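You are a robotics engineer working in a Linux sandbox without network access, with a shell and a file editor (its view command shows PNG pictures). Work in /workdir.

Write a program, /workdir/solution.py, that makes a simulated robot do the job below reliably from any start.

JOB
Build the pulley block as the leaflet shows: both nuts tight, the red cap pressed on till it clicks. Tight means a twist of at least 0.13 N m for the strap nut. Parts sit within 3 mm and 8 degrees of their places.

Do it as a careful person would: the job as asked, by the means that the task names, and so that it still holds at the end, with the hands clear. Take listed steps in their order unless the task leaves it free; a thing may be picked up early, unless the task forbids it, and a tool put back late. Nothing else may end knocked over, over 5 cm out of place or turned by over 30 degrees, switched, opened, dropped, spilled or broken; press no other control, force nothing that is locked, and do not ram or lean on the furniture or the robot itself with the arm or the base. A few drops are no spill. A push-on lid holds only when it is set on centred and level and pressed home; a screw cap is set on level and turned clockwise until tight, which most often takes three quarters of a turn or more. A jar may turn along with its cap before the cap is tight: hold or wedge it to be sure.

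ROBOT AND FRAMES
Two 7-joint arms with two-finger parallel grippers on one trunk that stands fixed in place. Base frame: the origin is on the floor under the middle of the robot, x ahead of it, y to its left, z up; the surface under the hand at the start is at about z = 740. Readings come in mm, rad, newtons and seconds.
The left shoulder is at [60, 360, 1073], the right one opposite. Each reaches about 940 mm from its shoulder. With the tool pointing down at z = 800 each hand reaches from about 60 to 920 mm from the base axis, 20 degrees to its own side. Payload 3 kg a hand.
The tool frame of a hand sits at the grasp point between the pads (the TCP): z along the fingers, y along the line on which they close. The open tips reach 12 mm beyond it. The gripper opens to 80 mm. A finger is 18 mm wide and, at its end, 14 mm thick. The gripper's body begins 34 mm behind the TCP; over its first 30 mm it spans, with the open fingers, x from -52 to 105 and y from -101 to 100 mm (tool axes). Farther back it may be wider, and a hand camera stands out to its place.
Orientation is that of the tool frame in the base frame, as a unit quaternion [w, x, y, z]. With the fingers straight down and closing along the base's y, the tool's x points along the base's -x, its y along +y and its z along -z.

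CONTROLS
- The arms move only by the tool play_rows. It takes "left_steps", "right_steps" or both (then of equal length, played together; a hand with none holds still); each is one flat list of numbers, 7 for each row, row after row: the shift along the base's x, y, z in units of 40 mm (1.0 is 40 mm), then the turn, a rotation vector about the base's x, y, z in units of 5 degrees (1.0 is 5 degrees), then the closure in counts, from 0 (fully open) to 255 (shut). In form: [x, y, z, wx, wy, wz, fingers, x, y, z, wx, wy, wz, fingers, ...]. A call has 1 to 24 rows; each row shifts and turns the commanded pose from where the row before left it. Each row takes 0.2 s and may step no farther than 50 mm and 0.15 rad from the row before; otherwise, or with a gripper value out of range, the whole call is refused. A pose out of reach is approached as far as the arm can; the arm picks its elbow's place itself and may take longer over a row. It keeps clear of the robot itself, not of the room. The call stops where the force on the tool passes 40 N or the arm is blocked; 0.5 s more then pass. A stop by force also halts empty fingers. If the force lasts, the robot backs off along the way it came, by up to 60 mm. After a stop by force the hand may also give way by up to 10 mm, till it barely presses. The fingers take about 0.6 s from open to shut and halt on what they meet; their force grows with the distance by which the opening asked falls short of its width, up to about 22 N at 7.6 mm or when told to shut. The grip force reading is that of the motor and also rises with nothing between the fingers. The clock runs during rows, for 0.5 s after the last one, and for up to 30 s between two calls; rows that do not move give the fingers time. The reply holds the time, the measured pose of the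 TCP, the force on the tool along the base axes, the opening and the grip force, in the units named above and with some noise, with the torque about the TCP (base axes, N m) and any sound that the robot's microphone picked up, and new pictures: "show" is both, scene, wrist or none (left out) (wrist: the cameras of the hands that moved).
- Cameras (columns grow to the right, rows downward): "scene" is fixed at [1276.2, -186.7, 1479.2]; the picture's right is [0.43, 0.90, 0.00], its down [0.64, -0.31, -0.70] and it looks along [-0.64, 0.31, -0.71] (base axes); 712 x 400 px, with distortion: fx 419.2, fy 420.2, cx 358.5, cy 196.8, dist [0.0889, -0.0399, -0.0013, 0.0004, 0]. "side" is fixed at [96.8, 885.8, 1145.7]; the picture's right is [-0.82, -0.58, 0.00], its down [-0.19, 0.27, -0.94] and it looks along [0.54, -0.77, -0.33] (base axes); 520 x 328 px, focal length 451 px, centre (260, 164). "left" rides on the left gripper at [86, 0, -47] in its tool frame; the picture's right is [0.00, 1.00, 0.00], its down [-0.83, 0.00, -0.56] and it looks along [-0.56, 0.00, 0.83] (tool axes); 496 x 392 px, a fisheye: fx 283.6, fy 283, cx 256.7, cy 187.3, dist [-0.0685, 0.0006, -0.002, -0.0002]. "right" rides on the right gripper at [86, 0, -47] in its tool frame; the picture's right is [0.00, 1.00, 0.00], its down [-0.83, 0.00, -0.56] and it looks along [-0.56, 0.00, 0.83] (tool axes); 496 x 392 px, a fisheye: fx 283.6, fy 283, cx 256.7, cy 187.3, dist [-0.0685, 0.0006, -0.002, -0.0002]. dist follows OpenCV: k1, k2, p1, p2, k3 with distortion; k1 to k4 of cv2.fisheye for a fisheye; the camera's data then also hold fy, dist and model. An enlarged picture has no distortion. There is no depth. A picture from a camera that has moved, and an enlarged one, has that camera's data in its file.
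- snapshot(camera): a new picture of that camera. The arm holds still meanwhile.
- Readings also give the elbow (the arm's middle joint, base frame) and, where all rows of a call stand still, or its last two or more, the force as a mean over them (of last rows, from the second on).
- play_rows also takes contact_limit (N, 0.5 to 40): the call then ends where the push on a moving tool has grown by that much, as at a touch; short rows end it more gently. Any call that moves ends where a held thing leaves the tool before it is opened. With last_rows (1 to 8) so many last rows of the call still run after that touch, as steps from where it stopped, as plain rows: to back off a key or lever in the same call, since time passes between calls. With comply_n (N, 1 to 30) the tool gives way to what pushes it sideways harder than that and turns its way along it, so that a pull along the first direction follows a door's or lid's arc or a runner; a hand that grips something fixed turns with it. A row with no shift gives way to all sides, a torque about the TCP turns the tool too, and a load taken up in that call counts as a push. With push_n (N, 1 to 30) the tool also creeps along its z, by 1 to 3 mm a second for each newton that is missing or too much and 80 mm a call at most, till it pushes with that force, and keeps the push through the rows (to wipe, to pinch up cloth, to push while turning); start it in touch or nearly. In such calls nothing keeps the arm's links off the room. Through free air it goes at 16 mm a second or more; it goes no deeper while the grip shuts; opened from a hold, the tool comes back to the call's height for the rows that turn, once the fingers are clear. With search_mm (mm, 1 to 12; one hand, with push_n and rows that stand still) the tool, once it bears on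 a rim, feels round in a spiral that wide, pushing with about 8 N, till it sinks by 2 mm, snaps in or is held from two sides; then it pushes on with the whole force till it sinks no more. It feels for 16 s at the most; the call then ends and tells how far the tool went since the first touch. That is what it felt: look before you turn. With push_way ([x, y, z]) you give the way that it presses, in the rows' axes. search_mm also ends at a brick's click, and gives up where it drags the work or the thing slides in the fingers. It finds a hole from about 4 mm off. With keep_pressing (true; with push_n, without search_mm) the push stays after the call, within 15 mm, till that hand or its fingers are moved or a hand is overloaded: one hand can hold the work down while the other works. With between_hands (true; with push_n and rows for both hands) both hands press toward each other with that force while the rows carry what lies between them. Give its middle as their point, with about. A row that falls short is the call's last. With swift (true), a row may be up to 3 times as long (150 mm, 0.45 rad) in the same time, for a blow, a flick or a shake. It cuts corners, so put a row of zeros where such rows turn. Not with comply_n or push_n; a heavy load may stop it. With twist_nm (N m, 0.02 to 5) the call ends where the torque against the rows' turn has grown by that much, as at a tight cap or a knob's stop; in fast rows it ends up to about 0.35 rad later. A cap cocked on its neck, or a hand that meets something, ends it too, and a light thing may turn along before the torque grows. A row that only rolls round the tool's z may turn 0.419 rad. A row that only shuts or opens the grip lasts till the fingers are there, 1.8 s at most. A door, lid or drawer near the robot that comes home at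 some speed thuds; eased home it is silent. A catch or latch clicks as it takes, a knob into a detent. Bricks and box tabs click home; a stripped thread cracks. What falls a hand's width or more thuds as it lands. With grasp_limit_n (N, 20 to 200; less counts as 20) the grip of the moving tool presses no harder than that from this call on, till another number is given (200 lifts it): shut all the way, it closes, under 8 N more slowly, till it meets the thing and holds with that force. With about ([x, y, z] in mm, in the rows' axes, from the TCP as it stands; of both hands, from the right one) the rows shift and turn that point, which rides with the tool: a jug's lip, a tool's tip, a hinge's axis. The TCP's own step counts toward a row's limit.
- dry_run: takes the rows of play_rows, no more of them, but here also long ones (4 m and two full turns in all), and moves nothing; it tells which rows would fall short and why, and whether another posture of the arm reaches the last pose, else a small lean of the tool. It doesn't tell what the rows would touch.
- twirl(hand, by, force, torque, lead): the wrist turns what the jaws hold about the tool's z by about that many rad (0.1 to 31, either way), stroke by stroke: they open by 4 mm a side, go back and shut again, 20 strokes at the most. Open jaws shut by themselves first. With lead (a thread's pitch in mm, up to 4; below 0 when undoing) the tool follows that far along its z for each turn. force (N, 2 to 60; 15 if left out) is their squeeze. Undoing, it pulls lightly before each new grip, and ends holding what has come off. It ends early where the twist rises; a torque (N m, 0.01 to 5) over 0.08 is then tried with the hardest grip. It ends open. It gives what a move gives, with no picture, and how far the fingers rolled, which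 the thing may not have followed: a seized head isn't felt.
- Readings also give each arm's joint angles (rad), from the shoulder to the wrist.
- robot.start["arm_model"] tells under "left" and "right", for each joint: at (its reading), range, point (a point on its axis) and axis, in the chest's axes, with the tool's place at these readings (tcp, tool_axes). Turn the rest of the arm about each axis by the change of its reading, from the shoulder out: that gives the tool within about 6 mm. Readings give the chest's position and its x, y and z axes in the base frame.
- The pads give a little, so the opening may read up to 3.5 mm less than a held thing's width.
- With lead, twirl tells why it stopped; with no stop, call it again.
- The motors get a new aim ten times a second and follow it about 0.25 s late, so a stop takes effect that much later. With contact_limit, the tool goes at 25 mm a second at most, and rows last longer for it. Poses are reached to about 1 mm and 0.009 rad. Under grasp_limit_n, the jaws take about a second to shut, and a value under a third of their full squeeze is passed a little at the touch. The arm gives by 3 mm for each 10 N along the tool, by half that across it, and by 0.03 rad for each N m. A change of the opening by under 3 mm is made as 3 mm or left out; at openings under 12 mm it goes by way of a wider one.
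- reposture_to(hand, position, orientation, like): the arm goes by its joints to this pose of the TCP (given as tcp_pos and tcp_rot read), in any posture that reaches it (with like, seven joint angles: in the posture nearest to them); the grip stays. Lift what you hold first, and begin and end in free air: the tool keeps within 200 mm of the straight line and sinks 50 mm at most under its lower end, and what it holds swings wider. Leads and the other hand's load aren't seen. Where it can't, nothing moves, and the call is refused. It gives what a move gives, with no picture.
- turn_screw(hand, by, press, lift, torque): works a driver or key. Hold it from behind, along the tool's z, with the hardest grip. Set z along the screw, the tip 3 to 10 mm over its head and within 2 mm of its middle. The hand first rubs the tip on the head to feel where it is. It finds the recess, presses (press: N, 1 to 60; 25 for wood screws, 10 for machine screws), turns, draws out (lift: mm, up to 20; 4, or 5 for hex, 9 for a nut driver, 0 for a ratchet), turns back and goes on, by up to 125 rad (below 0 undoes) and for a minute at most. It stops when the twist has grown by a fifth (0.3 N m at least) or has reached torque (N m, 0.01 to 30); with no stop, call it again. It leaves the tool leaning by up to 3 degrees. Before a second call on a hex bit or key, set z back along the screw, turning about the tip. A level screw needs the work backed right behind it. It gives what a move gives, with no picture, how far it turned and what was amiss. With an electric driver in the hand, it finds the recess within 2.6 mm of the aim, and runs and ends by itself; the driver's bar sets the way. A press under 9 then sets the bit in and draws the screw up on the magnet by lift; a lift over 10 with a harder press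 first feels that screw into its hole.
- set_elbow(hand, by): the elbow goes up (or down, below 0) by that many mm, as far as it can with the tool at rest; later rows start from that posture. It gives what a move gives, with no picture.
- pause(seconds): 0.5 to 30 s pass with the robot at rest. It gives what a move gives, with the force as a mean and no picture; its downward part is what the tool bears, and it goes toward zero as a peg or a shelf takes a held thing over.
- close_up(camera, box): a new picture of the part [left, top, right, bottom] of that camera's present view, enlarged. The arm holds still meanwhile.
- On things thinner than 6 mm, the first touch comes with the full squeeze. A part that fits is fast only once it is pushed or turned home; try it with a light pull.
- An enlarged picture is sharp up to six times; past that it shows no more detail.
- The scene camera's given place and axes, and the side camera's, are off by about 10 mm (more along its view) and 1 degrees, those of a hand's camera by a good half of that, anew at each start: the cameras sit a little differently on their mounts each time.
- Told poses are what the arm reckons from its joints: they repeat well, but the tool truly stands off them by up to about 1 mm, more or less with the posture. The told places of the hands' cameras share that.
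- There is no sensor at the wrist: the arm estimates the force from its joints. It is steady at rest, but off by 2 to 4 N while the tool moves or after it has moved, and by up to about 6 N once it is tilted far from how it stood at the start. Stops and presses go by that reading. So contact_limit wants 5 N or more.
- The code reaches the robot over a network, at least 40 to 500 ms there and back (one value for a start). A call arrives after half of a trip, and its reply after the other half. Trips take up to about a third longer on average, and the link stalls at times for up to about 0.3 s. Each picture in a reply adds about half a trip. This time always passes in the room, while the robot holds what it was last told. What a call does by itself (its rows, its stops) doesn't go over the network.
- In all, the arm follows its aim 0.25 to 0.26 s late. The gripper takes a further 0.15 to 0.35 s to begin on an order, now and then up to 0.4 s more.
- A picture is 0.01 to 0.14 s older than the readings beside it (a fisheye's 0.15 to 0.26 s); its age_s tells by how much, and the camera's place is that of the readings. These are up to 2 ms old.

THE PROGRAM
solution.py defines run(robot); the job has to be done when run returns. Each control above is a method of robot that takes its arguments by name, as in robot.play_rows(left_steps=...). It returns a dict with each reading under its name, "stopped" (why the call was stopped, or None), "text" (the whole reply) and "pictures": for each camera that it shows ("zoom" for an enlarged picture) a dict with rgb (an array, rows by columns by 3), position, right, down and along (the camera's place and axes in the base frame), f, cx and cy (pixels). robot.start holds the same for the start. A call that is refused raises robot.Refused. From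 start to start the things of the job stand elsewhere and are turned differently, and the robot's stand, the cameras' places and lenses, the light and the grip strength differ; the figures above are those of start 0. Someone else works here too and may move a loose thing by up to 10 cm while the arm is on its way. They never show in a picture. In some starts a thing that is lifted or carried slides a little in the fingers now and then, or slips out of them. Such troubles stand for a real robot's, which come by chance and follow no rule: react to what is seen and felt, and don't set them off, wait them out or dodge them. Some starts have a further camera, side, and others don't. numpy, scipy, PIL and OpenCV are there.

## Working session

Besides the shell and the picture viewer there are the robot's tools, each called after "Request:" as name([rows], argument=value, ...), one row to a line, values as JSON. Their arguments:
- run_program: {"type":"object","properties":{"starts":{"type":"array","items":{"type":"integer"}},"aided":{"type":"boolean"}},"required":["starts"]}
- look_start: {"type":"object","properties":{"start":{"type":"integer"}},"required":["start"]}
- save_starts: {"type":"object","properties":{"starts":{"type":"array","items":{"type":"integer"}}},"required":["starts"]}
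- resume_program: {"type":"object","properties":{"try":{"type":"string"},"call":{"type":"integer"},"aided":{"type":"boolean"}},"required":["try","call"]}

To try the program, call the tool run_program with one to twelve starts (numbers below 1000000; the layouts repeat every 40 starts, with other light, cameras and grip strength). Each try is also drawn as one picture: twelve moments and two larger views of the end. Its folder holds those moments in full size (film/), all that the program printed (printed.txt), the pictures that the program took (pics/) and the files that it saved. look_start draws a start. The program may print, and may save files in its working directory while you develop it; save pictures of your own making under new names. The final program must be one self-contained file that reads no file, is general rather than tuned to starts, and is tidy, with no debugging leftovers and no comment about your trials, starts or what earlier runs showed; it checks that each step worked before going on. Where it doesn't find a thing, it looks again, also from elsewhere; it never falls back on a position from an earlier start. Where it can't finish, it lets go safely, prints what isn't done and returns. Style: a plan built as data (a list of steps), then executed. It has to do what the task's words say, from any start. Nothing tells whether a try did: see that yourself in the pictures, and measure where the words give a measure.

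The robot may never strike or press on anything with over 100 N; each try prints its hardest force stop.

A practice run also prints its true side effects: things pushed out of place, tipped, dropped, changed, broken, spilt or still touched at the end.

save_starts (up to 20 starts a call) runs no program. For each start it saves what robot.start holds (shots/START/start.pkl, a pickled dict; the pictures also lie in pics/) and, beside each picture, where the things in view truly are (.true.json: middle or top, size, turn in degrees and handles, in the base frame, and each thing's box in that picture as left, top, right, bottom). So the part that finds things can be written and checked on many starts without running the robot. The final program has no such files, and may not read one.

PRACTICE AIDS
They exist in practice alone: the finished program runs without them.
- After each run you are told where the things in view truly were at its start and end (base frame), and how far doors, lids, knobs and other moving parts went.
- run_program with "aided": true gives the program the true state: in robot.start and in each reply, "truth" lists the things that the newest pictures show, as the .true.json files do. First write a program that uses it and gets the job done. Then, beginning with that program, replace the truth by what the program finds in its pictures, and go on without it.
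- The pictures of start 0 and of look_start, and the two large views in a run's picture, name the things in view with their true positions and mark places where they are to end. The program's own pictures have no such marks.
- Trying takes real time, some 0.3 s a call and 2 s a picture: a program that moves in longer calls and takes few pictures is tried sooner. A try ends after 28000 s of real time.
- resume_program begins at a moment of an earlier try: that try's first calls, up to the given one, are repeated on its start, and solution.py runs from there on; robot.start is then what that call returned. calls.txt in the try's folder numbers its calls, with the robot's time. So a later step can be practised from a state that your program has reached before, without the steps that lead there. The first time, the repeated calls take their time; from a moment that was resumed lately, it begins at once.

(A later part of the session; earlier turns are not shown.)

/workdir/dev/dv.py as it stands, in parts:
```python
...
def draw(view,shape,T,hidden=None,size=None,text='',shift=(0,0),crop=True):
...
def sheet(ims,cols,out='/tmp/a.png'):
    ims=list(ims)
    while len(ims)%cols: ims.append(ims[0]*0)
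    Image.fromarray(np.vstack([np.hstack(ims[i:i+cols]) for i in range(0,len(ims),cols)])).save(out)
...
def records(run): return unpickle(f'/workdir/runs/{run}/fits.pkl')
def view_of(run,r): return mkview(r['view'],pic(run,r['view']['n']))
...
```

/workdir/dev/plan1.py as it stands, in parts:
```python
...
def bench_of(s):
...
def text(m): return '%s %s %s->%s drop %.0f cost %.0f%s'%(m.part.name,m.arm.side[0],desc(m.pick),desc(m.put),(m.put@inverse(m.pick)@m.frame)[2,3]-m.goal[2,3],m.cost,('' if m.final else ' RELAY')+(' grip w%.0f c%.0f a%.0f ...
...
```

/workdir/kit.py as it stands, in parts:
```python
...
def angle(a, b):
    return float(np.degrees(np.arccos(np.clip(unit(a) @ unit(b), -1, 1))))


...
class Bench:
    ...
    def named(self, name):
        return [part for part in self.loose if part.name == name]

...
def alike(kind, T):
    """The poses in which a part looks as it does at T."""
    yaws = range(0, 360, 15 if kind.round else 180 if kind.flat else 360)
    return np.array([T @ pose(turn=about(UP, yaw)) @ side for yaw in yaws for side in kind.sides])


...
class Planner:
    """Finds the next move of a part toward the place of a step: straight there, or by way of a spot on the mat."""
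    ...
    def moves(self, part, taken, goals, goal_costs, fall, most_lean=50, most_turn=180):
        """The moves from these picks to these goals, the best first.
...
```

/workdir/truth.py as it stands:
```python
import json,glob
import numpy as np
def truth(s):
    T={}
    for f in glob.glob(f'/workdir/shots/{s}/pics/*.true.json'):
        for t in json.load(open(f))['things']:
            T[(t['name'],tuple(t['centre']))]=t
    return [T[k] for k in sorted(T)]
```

```bash
cd /workdir && grep -B1 "left the tool" runs/02[3-7]*/trace.txt | cut -c1-175; cat > /tmp/v.py <<'EOF'
import sys; sys.path[:0]=['/workdir','/workdir/dev']
from plan1 import *
b=bench_of(0); b.built=PLAN[:1]; p=b.named('sheave')[0]; pl=Planner(arms,b,p,PLAN[1]); goals=alike(p.kind,b.base@PLAN[1].place)
for ml in (20,37,50):
    m=pl.moves(p,pl.taken,goals,np.zeros(len(goals)),(60,3),ml); print(ml,text(m[0]))
run='027_start6'; ims=[]
for r in records(run):
    if r.get('shape')=='cap' and r['ctx'] in('examine','load','there') and r['view']['n']<=157:
        v=view_of(run,r); ims.append(draw(v,CAP,r['pose'],size=160,text='%s %d\n%.2f t%.0f'%(r['ctx'],v.n,r['support'],angle(UP,r['pose'][:3,2]))))
sheet(ims,8)
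EOF
./py /tmp/v.py
```

```text
runs/023_start3/trace.txt- 305  528.4   fetch sheave l (517 416 760 y-90 p5 r0)->(614 49 817 y-75 p-6 r0) drop 0 cost 1 w 54.0 g 44
runs/023_start3/trace.txt: 306  530.0     play_rows l {} tcp [531.0 385.0 796.6] F [-0.4 -0.3 -0.6] w 0.0 STOP:stopped in row 5 (left hand): the held thing left the tool; the 
--
runs/023_start4/trace.txt- 177  405.0   fetch bush l (751 149 763 y-59 p0 r0)->(715 0 812 y-74 p0 r0) drop 17 cost 2 w 14.9 g 30
runs/023_start4/trace.txt: 178  406.5     play_rows l {} tcp [751.7 150.0 803.3] F [-0.2 1.5 0.4] w 0.0 STOP:stopped in row 4 (left hand): the held thing left the tool; the co
--
runs/025_start2/trace.txt- 263  462.0   take large eye l (473 -87 764 y21 p-6 r0)->(613 -43 812 y-90 p0 r0) drop 16 cost 9 w 17.1 g 40 
runs/025_start2/trace.txt: 264  463.5     play_rows l {} tcp [494.8 -82.8 795.8] F [-0.6 0.1 2.1] w 0.0 STOP:stopped in row 5 (left hand): the held thing left the tool; the co
--
runs/025_start6/trace.txt- 147  284.3   take spacer l (619 503 754 y-30 p0 r0)->(714 6 811 y-74 p0 r0) drop 38 cost 4 w 17.0 g 22 
runs/025_start6/trace.txt: 148  288.9     play_rows l {} tcp [693.4 121.6 884.5] F [-0.4 0.4 0.0] w 0.0 STOP:stopped in row 19 (left hand): the held thing left the tool; the c
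--
runs/025_start9/trace.txt- 244  431.1   take small eye r (827 -148 767 y33 p10 r10)->(661 40 812 y-134 p6 r0) drop 14 cost 26 w 17.2 g 34 
runs/025_start9/trace.txt: 245  434.6     play_rows r {} tcp [783.9 -98.2 869.9] F [0.1 -1.2 -2.3] w 0.0 STOP:stopped in row 14 (right hand): the held thing left the tool; the
--
runs/025_start9/trace.txt- 462  803.4   take cheek r (770 -267 766 y89 p0 r1)->(665 0 831 y90 p0 r0) drop 1 cost 1 w 58.0 g 34 
runs/025_start9/trace.txt: 463  804.9     play_rows r {} tcp [763.7 -225.7 800.2] F [0.6 -0.9 0.6] w 40.4 STOP:stopped in row 5 (right hand): the held thing left the tool; the
--
runs/027_start32/trace.txt-  93  169.8   take bush r (582 190 763 y90 p0 r0)->(714 49 812 y75 p0 r0) drop 39 cost 4 sh 1.2 st 679 w 15.2 g 22 
runs/027_start32/trace.txt:  94  173.0     play_rows r {} tcp [714.3 50.0 898.4] F [1.3 0.2 -0.2] w 0.0 STOP:stopped in row 14 (right hand): the held thing left the tool; the 
--
runs/027_start32/trace.txt- 145  276.8   take sheave l (575 368 763 y-45 p0 r0)->(714 49 813 y-74 p0 r0) drop 40 cost 4 sh 1.2 st 440 w 54.5 g 22 
runs/027_start32/trace.txt: 146  279.3     play_rows l {} tcp [653.3 248.1 807.0] F [-0.4 0.6 0.0] w 0.0 STOP:stopped in row 9 (left hand): the held thing left the tool; the c
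--
runs/027_start32/trace.txt- 155  294.8   take sheave l (790 289 762 y-45 p0 r0)->(714 49 813 y-74 p0 r0) drop 40 cost 4 sh 1.2 st 654 w 53.7 g 22 
runs/027_start32/trace.txt: 156  296.3     play_rows l {} tcp [787.1 248.0 800.0] F [-1.1 -0.2 0.0] w 25.6 STOP:stopped in row 5 (left hand): the held thing left the tool; the
--
runs/027_start4/trace.txt- 348  694.7   take spacer l (781 238 763 y-59 p0 r0)->(715 43 818 y-74 p0 r0) drop 0 cost 0 sh 1.2 st 651 w 17.3 g 30 
runs/027_start4/trace.txt: 349  697.9     play_rows l {} tcp [775.0 80.8 883.4] F [0.7 0.9 0.6] w 0.0 STOP:stopped in row 12 (left hand): the held thing left the tool; the com
--
runs/027_start6/trace.txt- 417  763.8   take strap r (578 202 761 y89 p0 r0)->(714 50 838 y90 p0 r0) drop 0 cost 3 sh 0.8 st 685 w 21.6 g 22 
runs/027_start6/trace.txt: 418  765.5     play_rows r {} tcp [587.9 182.9 799.3] F [-0.1 1.2 3.6] w 0.0 STOP:stopped in row 5 (right hand): the held thing left the tool; the c
--
runs/027_start9/trace.txt- 414  718.9   take strap l (554 37 761 y-60 p0 r0)->(664 42 838 y-89 p0 r0) drop 0 cost 12 sh 0.8 st 513 w 21.2 g 34 
runs/027_start9/trace.txt: 415  720.0     play_rows l {} tcp [553.2 37.7 817.4] F [1.0 0.8 0.2] w 0.0 STOP:stopped in row 3 (left hand): the held thing left the tool; the comm
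--
runs/027_start9/trace.txt- 446  775.7   take strap l (553 38 761 y-60 p0 r0)->(664 42 838 y-89 p0 r0) drop 0 cost 13 sh 0.7 st 512 w 21.2 g 34 
runs/027_start9/trace.txt: 447  777.0     play_rows l {} tcp [553.1 38.3 837.3] F [1.0 1.0 1.3] w 0.0 STOP:stopped in row 4 (left hand): the held thing left the tool; the comm
20 sheave l (596 463 761 y71 p5 r-3)->(714 102 810 y-90 p18 r0) drop 37 cost 116 sh 1.1 st 454
37 sheave l (596 463 761 y71 p5 r-3)->(714 102 810 y-90 p18 r0) drop 37 cost 116 sh 1.1 st 454
50 sheave l (596 463 761 y71 p5 r-3)->(714 102 810 y-90 p18 r0) drop 37 cost 116 sh 1.1 st 454
```

View /tmp/a.png

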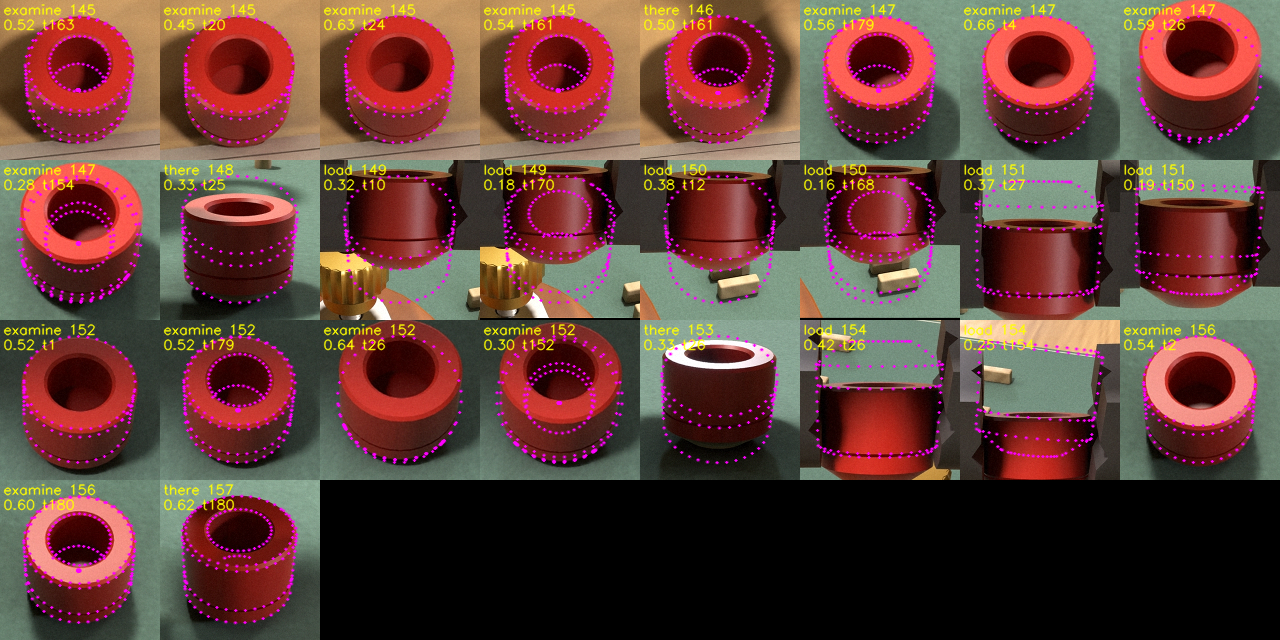

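```bash
cd /workdir && ls && wc -l src/*.py && cat src/a_geometry.py src/b_shapes.py src/c_parts.py
```

```text
__pycache__
build.sh
dev
kit.py
lib.py
mont.py
pics
py
runs
shots
solution.py
src
src_v23
src_v24
start0
truth.py
  110 src/a_geometry.py
  111 src/b_shapes.py
  166 src/c_parts.py
  241 src/d_vision.py
  187 src/e_arm.py
  112 src/f_bench.py
  200 src/g_finding.py
   69 src/h_terrain.py
  214 src/i_planning.py
  191 src/j_scout.py
  330 src/k_builder.py
 1931 total
"""Builds the pulley block of the leaflet with two arms and their hand cameras.

Lengths are in mm and poses are 4 x 4 matrices. The frame of a part has its origin in the middle of its
underside and its z along its bore.
"""
import contextlib
import functools
import itertools
from collections import Counter
from dataclasses import dataclass, field, replace

import cv2
import numpy as np
from scipy.spatial import ConvexHull, KDTree
from scipy.spatial.transform import Rotation

# ---------------------------------------------------------------- poses

UP = np.array([0.0, 0.0, 1.0])


def unit(v):
    v = np.asarray(v, float)
    return v / np.maximum(np.linalg.norm(v, axis=-1, keepdims=True), 1e-12)


def pose(at=(0, 0, 0), turn=None):
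    T = np.eye(4)
    T[:3, 3] = at
    if turn is not None:
        T[:3, :3] = turn
    return T


def about(axis, degrees):
    return Rotation.from_rotvec(unit(axis) * np.radians(degrees)).as_matrix()


def rotvec(R):
    return Rotation.from_matrix(R).as_rotvec()


def inverse(T):
    return pose(-T[:3, :3].T @ T[:3, 3], T[:3, :3].T)


def carry(T, points):
    return np.asarray(points, float) @ T[:3, :3].T + T[:3, 3]


def carry_all(poses, points):
    """The points as each of a stack of poses carries them."""
    return points @ poses[:, :3, :3].transpose(0, 2, 1) + poses[:, None, :3, 3]


def shifted(T, by):
    moved = np.array(T)
    moved[..., :3, 3] += by
    return moved


def twisted(T, twist):
    """T shifted by the first three numbers and turned about its origin by the last three."""
    return pose(T[:3, 3] + twist[:3], Rotation.from_rotvec(twist[3:]).as_matrix() @ T[:3, :3])


def offset_from(start, end):
    """The twist that takes one pose to another."""
    return np.r_[end[:3, 3] - start[:3, 3], rotvec(end[:3, :3] @ start[:3, :3].T)]


def turn_between(a, b):
    """The angle between two poses, or between stacks of poses."""
    return np.degrees(np.arccos(np.clip(((a[..., :3, :3] * b[..., :3, :3]).sum((-2, -1)) - 1) / 2, -1, 1)))


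def levelled(T, height):
    return pose([*T[:2, 3], height], about(UP, heading(T[:3, 0])))


def swing(a, b):
    """The shortest turn that takes direction a to direction b."""
    axis = np.cross(a, b)
    if np.linalg.norm(axis) < 1e-9:
        axis = np.cross(a, [0.3, 0.5, 0.8])
    return about(axis, angle(a, b))


def angle(a, b):
    return float(np.degrees(np.arccos(np.clip(unit(a) @ unit(b), -1, 1))))


def heading(v):
    return np.degrees(np.arctan2(v[..., 1], v[..., 0]))


def lean(T):
    """The angle between the tool's z and straight down, for a pose or a stack of poses."""
    return np.degrees(np.arccos(np.clip(-T[..., 2, 2], -1, 1)))


def wrap(degrees, period=360):
    return (degrees + period / 2) % period - period / 2


def hand_turn(yaw=0.0, pitch=0.0, roll=0.0):
    """Fingers down with the camera toward the robot; a positive pitch lowers the camera."""
    return about(UP, yaw) @ about((1, 0, 0), roll) @ about((0, -1, 0), pitch) @ np.diag([-1.0, 1.0, -1.0])


# ---------------------------------------------------------------- shapes


class Wall:
    """A profile of (offset, z) points swept round a point or a convex outline; side -1 makes it a bore."""

    def __init__(self, profile, at=(0, 0), outline=None, side=1, creases=True):
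        self.offset, self.z = np.array(profile, float).T
        self.at, self.side, self.creases, self.outline = np.array(at, float), side, creases, outline
        if outline is None:
            turns = np.linspace(0, 2 * np.pi, 36 if self.offset.max() < 15 else 72, endpoint=False)
            self.outward = np.c_[np.cos(turns), np.sin(turns)]
            self.path = 0 * self.outward + self.at
        else:
            along = unit(np.roll(outline, -1, 0) - np.roll(outline, 1, 0))
            self.outward = np.c_[along[:, 1], -along[:, 0]]
            self.path = outline + self.at
        self.support = (self.path * self.outward).sum(1)

    def gap(self, points):
        if self.outline is None:
            out = np.hypot(points[..., 0] - self.at[0], points[..., 1] - self.at[1])
        else:
            out = (points[..., :2] @ self.outward[::2].T - self.support[::2]).max(-1)
        return self.side * (out - np.interp(points[..., 2], self.z, self.offset))

    def samples(self):
        """Rows of point, tangent, the normals of the two faces that meet there, and whether they form a crease."""
        out = np.c_[self.outward, np.zeros(len(self.path))]
        along = np.cross(UP, out)
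        rings = [np.c_[self.path + o * self.outward, np.full(len(out), z)] for o, z in zip(self.offset, self.z)]
        slopes = unit(np.c_[np.diff(self.z), -np.diff(self.offset)]) * self.side
        faces = [0 * out - UP] + [a * out + b * UP for a, b in slopes] + [0 * out + UP]
        rows = []
        for ring, below, above in zip(rings, faces, faces[1:]):
            crease = self.creases & ((below * above).sum(1) < 0.9)
            rows.append(np.c_[ring, along, below, above, crease])
        for low, high, face in zip(rings, rings[1:], faces[1:]):
            count = int(np.linalg.norm(high[0] - low[0]) / 1.2) if self.side > 0 else 0
            before, after = face + np.roll(face, 1, 0), face + np.roll(face, -1, 0)
            for share in (np.arange(count) + 0.5) / max(count, 1):
                rows.append(np.c_[low + share * (high - low), unit(high - low), before, after, np.zeros(len(out))])
        return np.vstack(rows)


class Shape:
    """A solid made of pieces, each an outer wall followed by its bores."""

    def __init__(self, *pieces):
        self.pieces = pieces
        rows = np.vstack([wall.samples() for piece in pieces for wall in piece])
        self.points, self.tangents, self.face_a, self.face_b = (rows[:, k:k + 3] for k in (0, 3, 6, 9))
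        self.crease = rows[:, 12] > 0
        self.low, self.high = self.points.min(0), self.points.max(0)
        self.middle = (self.low + self.high) / 2
        self.radius = np.linalg.norm(self.points - self.middle, axis=1).max()
        outer = [piece[0].samples()[:, :3] for piece in pieces]
        self.hulls = [points[ConvexHull(points).vertices] for points in outer]
        outer = np.vstack(outer)
        self.skin = outer[np.unique(np.round(outer / 3), axis=0, return_index=True)[1]]

    def gap(self, points):
        """Roughly the distance to the solid, below zero inside."""
        z = points[..., 2]
        return np.min([np.max([piece[0].z[0] - z, z - piece[0].z[-1]] + [wall.gap(points) for wall in piece], 0)
                       for piece in self.pieces], 0)

    def edges(self, eye):
        """Points and tangents of the creases and contours that can be seen from eye."""
        sight = eye - self.points
        a, b = (self.face_a * sight).sum(1) > 0, (self.face_b * sight).sum(1) > 0
        keep = np.flatnonzero((a != b) | (self.crease & a))
        steps = np.geomspace(0.4, 2 * self.radius, 14)
        rays = self.points[keep, None] + unit(sight[keep])[:, None] * steps[:, None]
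        keep = keep[self.gap(rays).min(1) > -0.1]
        return self.points[keep], self.tangents[keep]


def barrel(radius, height, chamfer, at=(0, 0)):
    return Wall([(radius - chamfer, 0), (radius, chamfer), (radius, height - chamfer), (radius - chamfer, height)], at)


def bore(radius, height, chamfer, at=(0, 0)):
    return Wall([(radius + chamfer, 0), (radius, chamfer), (radius, height - chamfer), (radius + chamfer, height)],
                at, side=-1)


def evenly(outline, count=96):
    closed = np.vstack([outline, outline[:1]])
    run = np.r_[0, np.cumsum(np.linalg.norm(np.diff(closed, axis=0), axis=1))]
    at = np.linspace(0, run[-1], count, endpoint=False)
    return np.c_[np.interp(at, run, closed[:, 0]), np.interp(at, run, closed[:, 1])]


def mirrored(*corners, count=96):
    """The outline whose corners in the first quadrant are given, anticlockwise."""
    half = np.vstack([corners, np.array(corners)[::-1] * [-1, 1]])
    return evenly(np.vstack([half, -half]), count)


def oval(half_length, half_width, power):
    t = np.linspace(0, 2 * np.pi, 720, endpoint=False)
    c = np.c_[np.cos(t), np.sin(t)]
    return evenly(np.sign(c) * np.abs(c) ** (2 / power) * [half_length, half_width])


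def stadium(half_length, radius):
    t = np.linspace(0, 2 * np.pi, 180, endpoint=False) + 0.01
    return evenly(np.c_[radius * np.cos(t) + np.sign(np.cos(t)) * (half_length - radius), radius * np.sin(t)])


# ---------------------------------------------------------------- the parts

PIN_SPACING = 44.0


def tube(radius, height, hole):
    return Shape([barrel(radius, height, 0.5), bore(hole, height, 0.5)])


def plate(outline, height, edge):
    rim = Wall([(-edge, 0), (0, edge), (0, height - edge), (-edge, height)], outline=outline)
    return Shape([rim, bore(5.5, height, 0.4)] + [bore(3.55, height, 0.4, (x, 0)) for x in (PIN_SPACING, -PIN_SPACING)])


def eye(middle, radius, wire):
    t, corners = np.linspace(-np.pi / 2, np.pi / 2, 9), np.radians(np.arange(0, 360, 30))
    loop = evenly(radius * np.c_[np.cos(corners), np.sin(corners)], 72)
    ring = [Wall(np.c_[side * wire * np.cos(t), 7.5 + wire * np.sin(t)], (middle, 0), loop, side, creases=False)
            for side in (1, -1)]
    neck = Wall([(0, 5.2), (0, 9.8)], (12.5, 0), evenly(oval(5.5, 4.9, 20), 40))
    return Shape([barrel(9, 15, 0.5), bore(3.4, 15, 0.5)], ring, [neck])


@dataclass(frozen=True, eq=False)
class Grip:
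    """A way to hold a part: the pads close to width along the y of frame, on a band that runs along its z."""
    width: float
    band: float
    frame: np.ndarray
    cost: float = 0.0
    aside: float = 0.0  # a hand that stands off the middle by this much draws the part over as it shuts

    @property
    def opening(self):
        return min(self.width + 9 + 2 * abs(self.aside), 80)


def round_grips(width, low, high, length=None):
    """Across the bore; a part of this length may lie on its side, and be held by its ends or from rim to rim."""
    grips = [Grip(width, high - low, pose((low + high) / 2 * UP), abs(aside) * 0.6, aside)
             for aside in ((0, -14, 14, -24, 24) if length else (0,))]
    for skew, cost in ((90, 8), (45, 14), (-45, 14)) if length else ():
        turn = about((0, 1, 0), -90) @ about(UP, skew)
        grips.append(Grip(abs(turn[1, 1]) * width + abs(turn[2, 1]) * length, 10, pose(length / 2 * UP, turn), cost))
    return grips


def plate_grips(width, height, places, asides):
    return [Grip(width, height, pose((x, 0, height / 2)), abs(x) / 10 + 8 * bool(aside) + abs(aside) / 3, aside)
            for x in sorted({*places, *np.negative(places)}) for aside in sorted({*asides, *np.negative(asides)})]


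def eye_grips(middle, radius):
    """By the boss, by the ring, or from end to end."""
    return [*(Grip(18, 15, pose((0, 0, 7.5), about(UP, yaw)), abs(yaw) / 10) for yaw in range(-45, 46, 15)),
            Grip(2 * radius, 5, pose((middle, 0, 7.5)), 14),
            Grip(middle + radius + 9, 5, pose(((middle + radius - 9) / 2, 0, 7.5), about(UP, 90)), 14)]


@dataclass(frozen=True, eq=False)
class Kind:
    shape: Shape
    colour: str
    grips: list
    rests: tuple = (0,)  # the tilts about its y at which it may lie
    round: bool = True
    flips: bool = True  # either face may be the top

    @property
    def flat(self):
        return not self.round and len(self.shape.pieces) == 1

    @property
    def over(self):
        """The change of its frame that turns it over."""
        return pose(self.shape.high[2] * UP, about((1, 0, 0), 180))

    @property
    def sides(self):
        return [np.eye(4), self.over] if self.flips else [np.eye(4)]


SHEAVE = Shape([Wall([(28, 0), (28, 1.7), (23.5, 7), (28, 12.3), (28, 14)]), bore(8.4, 14, 1.0)])
NUT = Shape([Wall([(7.5, 0), (7.5, 6), (9.8, 6.01), (10.5, 6.8), (10.8, 7.5), (10.8, 16), (10.55, 16.6), (10.1, 17)]),
             Wall([(3.2, 0), (3.2, 17)], side=-1)])
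CAP = Shape([Wall([(8.9, 0), (9.5, 0.6), (9.5, 8.9), (9.4, 9.2), (9.5, 9.5), (9.5, 12), (5.3, 14.8), (4.6, 15)]),
             Wall([(5.3, 0), (5.3, 10), (0.1, 10.01)], side=-1)])
CHEEK, STRAP = plate(oval(63, 29.5, 2.56), 7, 0.6), plate(stadium(55, 11), 4, 0.4)
KINDS = {
    "bush": Kind(tube(8, 14.4, 5.4), "brass", round_grips(16, 0, 14.4, 14.4), (0, 90)),
    "spacer": Kind(tube(9, 15, 3.4), "black", round_grips(18, 0, 15, 15), (0, 90)),
    "washer": Kind(tube(12, 4, 5.4), "brass", round_grips(24, 0, 4)),
    "sheave": Kind(SHEAVE, "pale", round_grips(56, 0, 14), (0, 12)),
    "nut": Kind(NUT, "brass", round_grips(21.4, 7, 17, 17), (0, 90, 180), flips=False),
    "cap": Kind(CAP, "red", round_grips(19, 3, 12, 15), (0, 90, 180), flips=False),
    "cheek": Kind(CHEEK, "teak", plate_grips(59, 7, (0, 22), (0, 6)), round=False),
    "strap": Kind(STRAP, "pale", plate_grips(22, 4, (0, 20, 34, 43), (0, 10, 18)), round=False),
    "large eye": Kind(eye(33, 14, 3.5), "pale", eye_grips(33, 17.5), (-2, 6), round=False),
    "small eye": Kind(eye(27, 8, 2.5), "pale", eye_grips(27, 10.5), (0, 11), round=False),
}

# The base stands in a jig on a mat. The frame of the mat lies on its top, under the centre pin, with x away from the
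# robot. The frame of the base is the same but for its x, which runs along the row of pins to the left.
MAT_TOP, MAT_THICKNESS, MAT_HALF = 749.0, 9.0, np.array([160.0, 350.0])
MAT = Shape([Wall([(0, -MAT_THICKNESS), (0, 0)], outline=mirrored(MAT_HALF, count=204))])
LEAFLET = pose((200, 0, -MAT_THICKNESS), about((0, 1, 0), 25))
LEAFLET_SIZE = np.array([210.0, 300.0])
PIN_TOP = 95.0
PINS, TIPS = (Shape([Wall([(5, low), (5, 92.5), (3.5, PIN_TOP)])],
                    *([Wall([(3, low), (3, 92), (2, 94)], (x, 0))] for x in (PIN_SPACING, -PIN_SPACING)))
              for low in (10.5, 80.5))
FOOT = Shape([Wall([(-0.6, 3.5), (0, 4.1), (0, 9.9), (-0.6, 10.5)], outline=oval(63, 29.5, 2.56))])
JIG = Shape([Wall([(0, 0), (0, 9)], outline=mirrored((73, 21.5), (49.2, 38.9), count=160)),
             Wall([(0, 0), (0, 9)], outline=mirrored((65.5, 16.7), (45.5, 31.3), count=160), side=-1)])
STAND = Shape(*PINS.pieces, *FOOT.pieces, *JIG.pieces)
QUARTER = pose(turn=about(UP, 90))
REST_HEIGHT = 8.0  # of the rests under the plates
# Pegs and rests on the mat: x, y, half the length, half the width, height.
RESTS = np.array([(x, 115.5, 3.5, 3.5, 7) for x in (-110, -55, 0)] + [(x, 196, 2, 2, 7) for x in (-103, -41, 21, 83)]
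                 + [(25, y, 2, 2, 9) for y in (-105, -165)] + [(85, y, 10, 3, 8) for y in (107, 123)]
                 + [(-49, -138, 18, 4, 4), (-114, -132, 12, 4, 5)] + [(110, y, 15, 3, 8) for y in (-26, 26)]
                 + [(x, y, 22, 4, 8) for x in (-105, 0, 105) for y in (-294, -242)])


# ---------------------------------------------------------------- the plan


@dataclass(frozen=True)
class Step:
    """A part goes on a pin, with its underside at the height seat and its x turned by heading from that of the base."""
    action: str
    name: str
    pin: float
    seat: float
    heading: float = 0.0

    @property
    def place(self):
        return pose((self.pin, 0, self.seat), about(UP, self.heading))


LEFT, CENTRE, RIGHT = PIN_SPACING, 0.0, -PIN_SPACING
PLAN = [
    Step("thread", "bush", CENTRE, 10.5),
    Step("thread", "sheave", CENTRE, 10.5),
    Step("thread", "spacer", LEFT, 10.5),
    Step("thread", "spacer", RIGHT, 10.5),
    Step("thread", "cheek", CENTRE, 25.5),
    Step("thread", "bush", CENTRE, 32.5),
    Step("thread", "sheave", CENTRE, 32.5),
    Step("thread", "small eye", LEFT, 32.5),
    Step("thread", "large eye", RIGHT, 32.5, heading=180),
    Step("thread", "cheek", CENTRE, 47.5),
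    Step("thread", "bush", CENTRE, 54.5),
    Step("thread", "sheave", CENTRE, 54.5),
    Step("thread", "spacer", LEFT, 54.5),
    Step("thread", "spacer", RIGHT, 54.5),
    Step("thread", "cheek", CENTRE, 69.5),
    Step("thread", "strap", CENTRE, 76.5),
    Step("screw", "nut", LEFT, 80.5),
    Step("screw", "nut", RIGHT, 80.5),
    Step("thread", "washer", CENTRE, 80.5),
    Step("press", "cap", CENTRE, 85.5),
]
```

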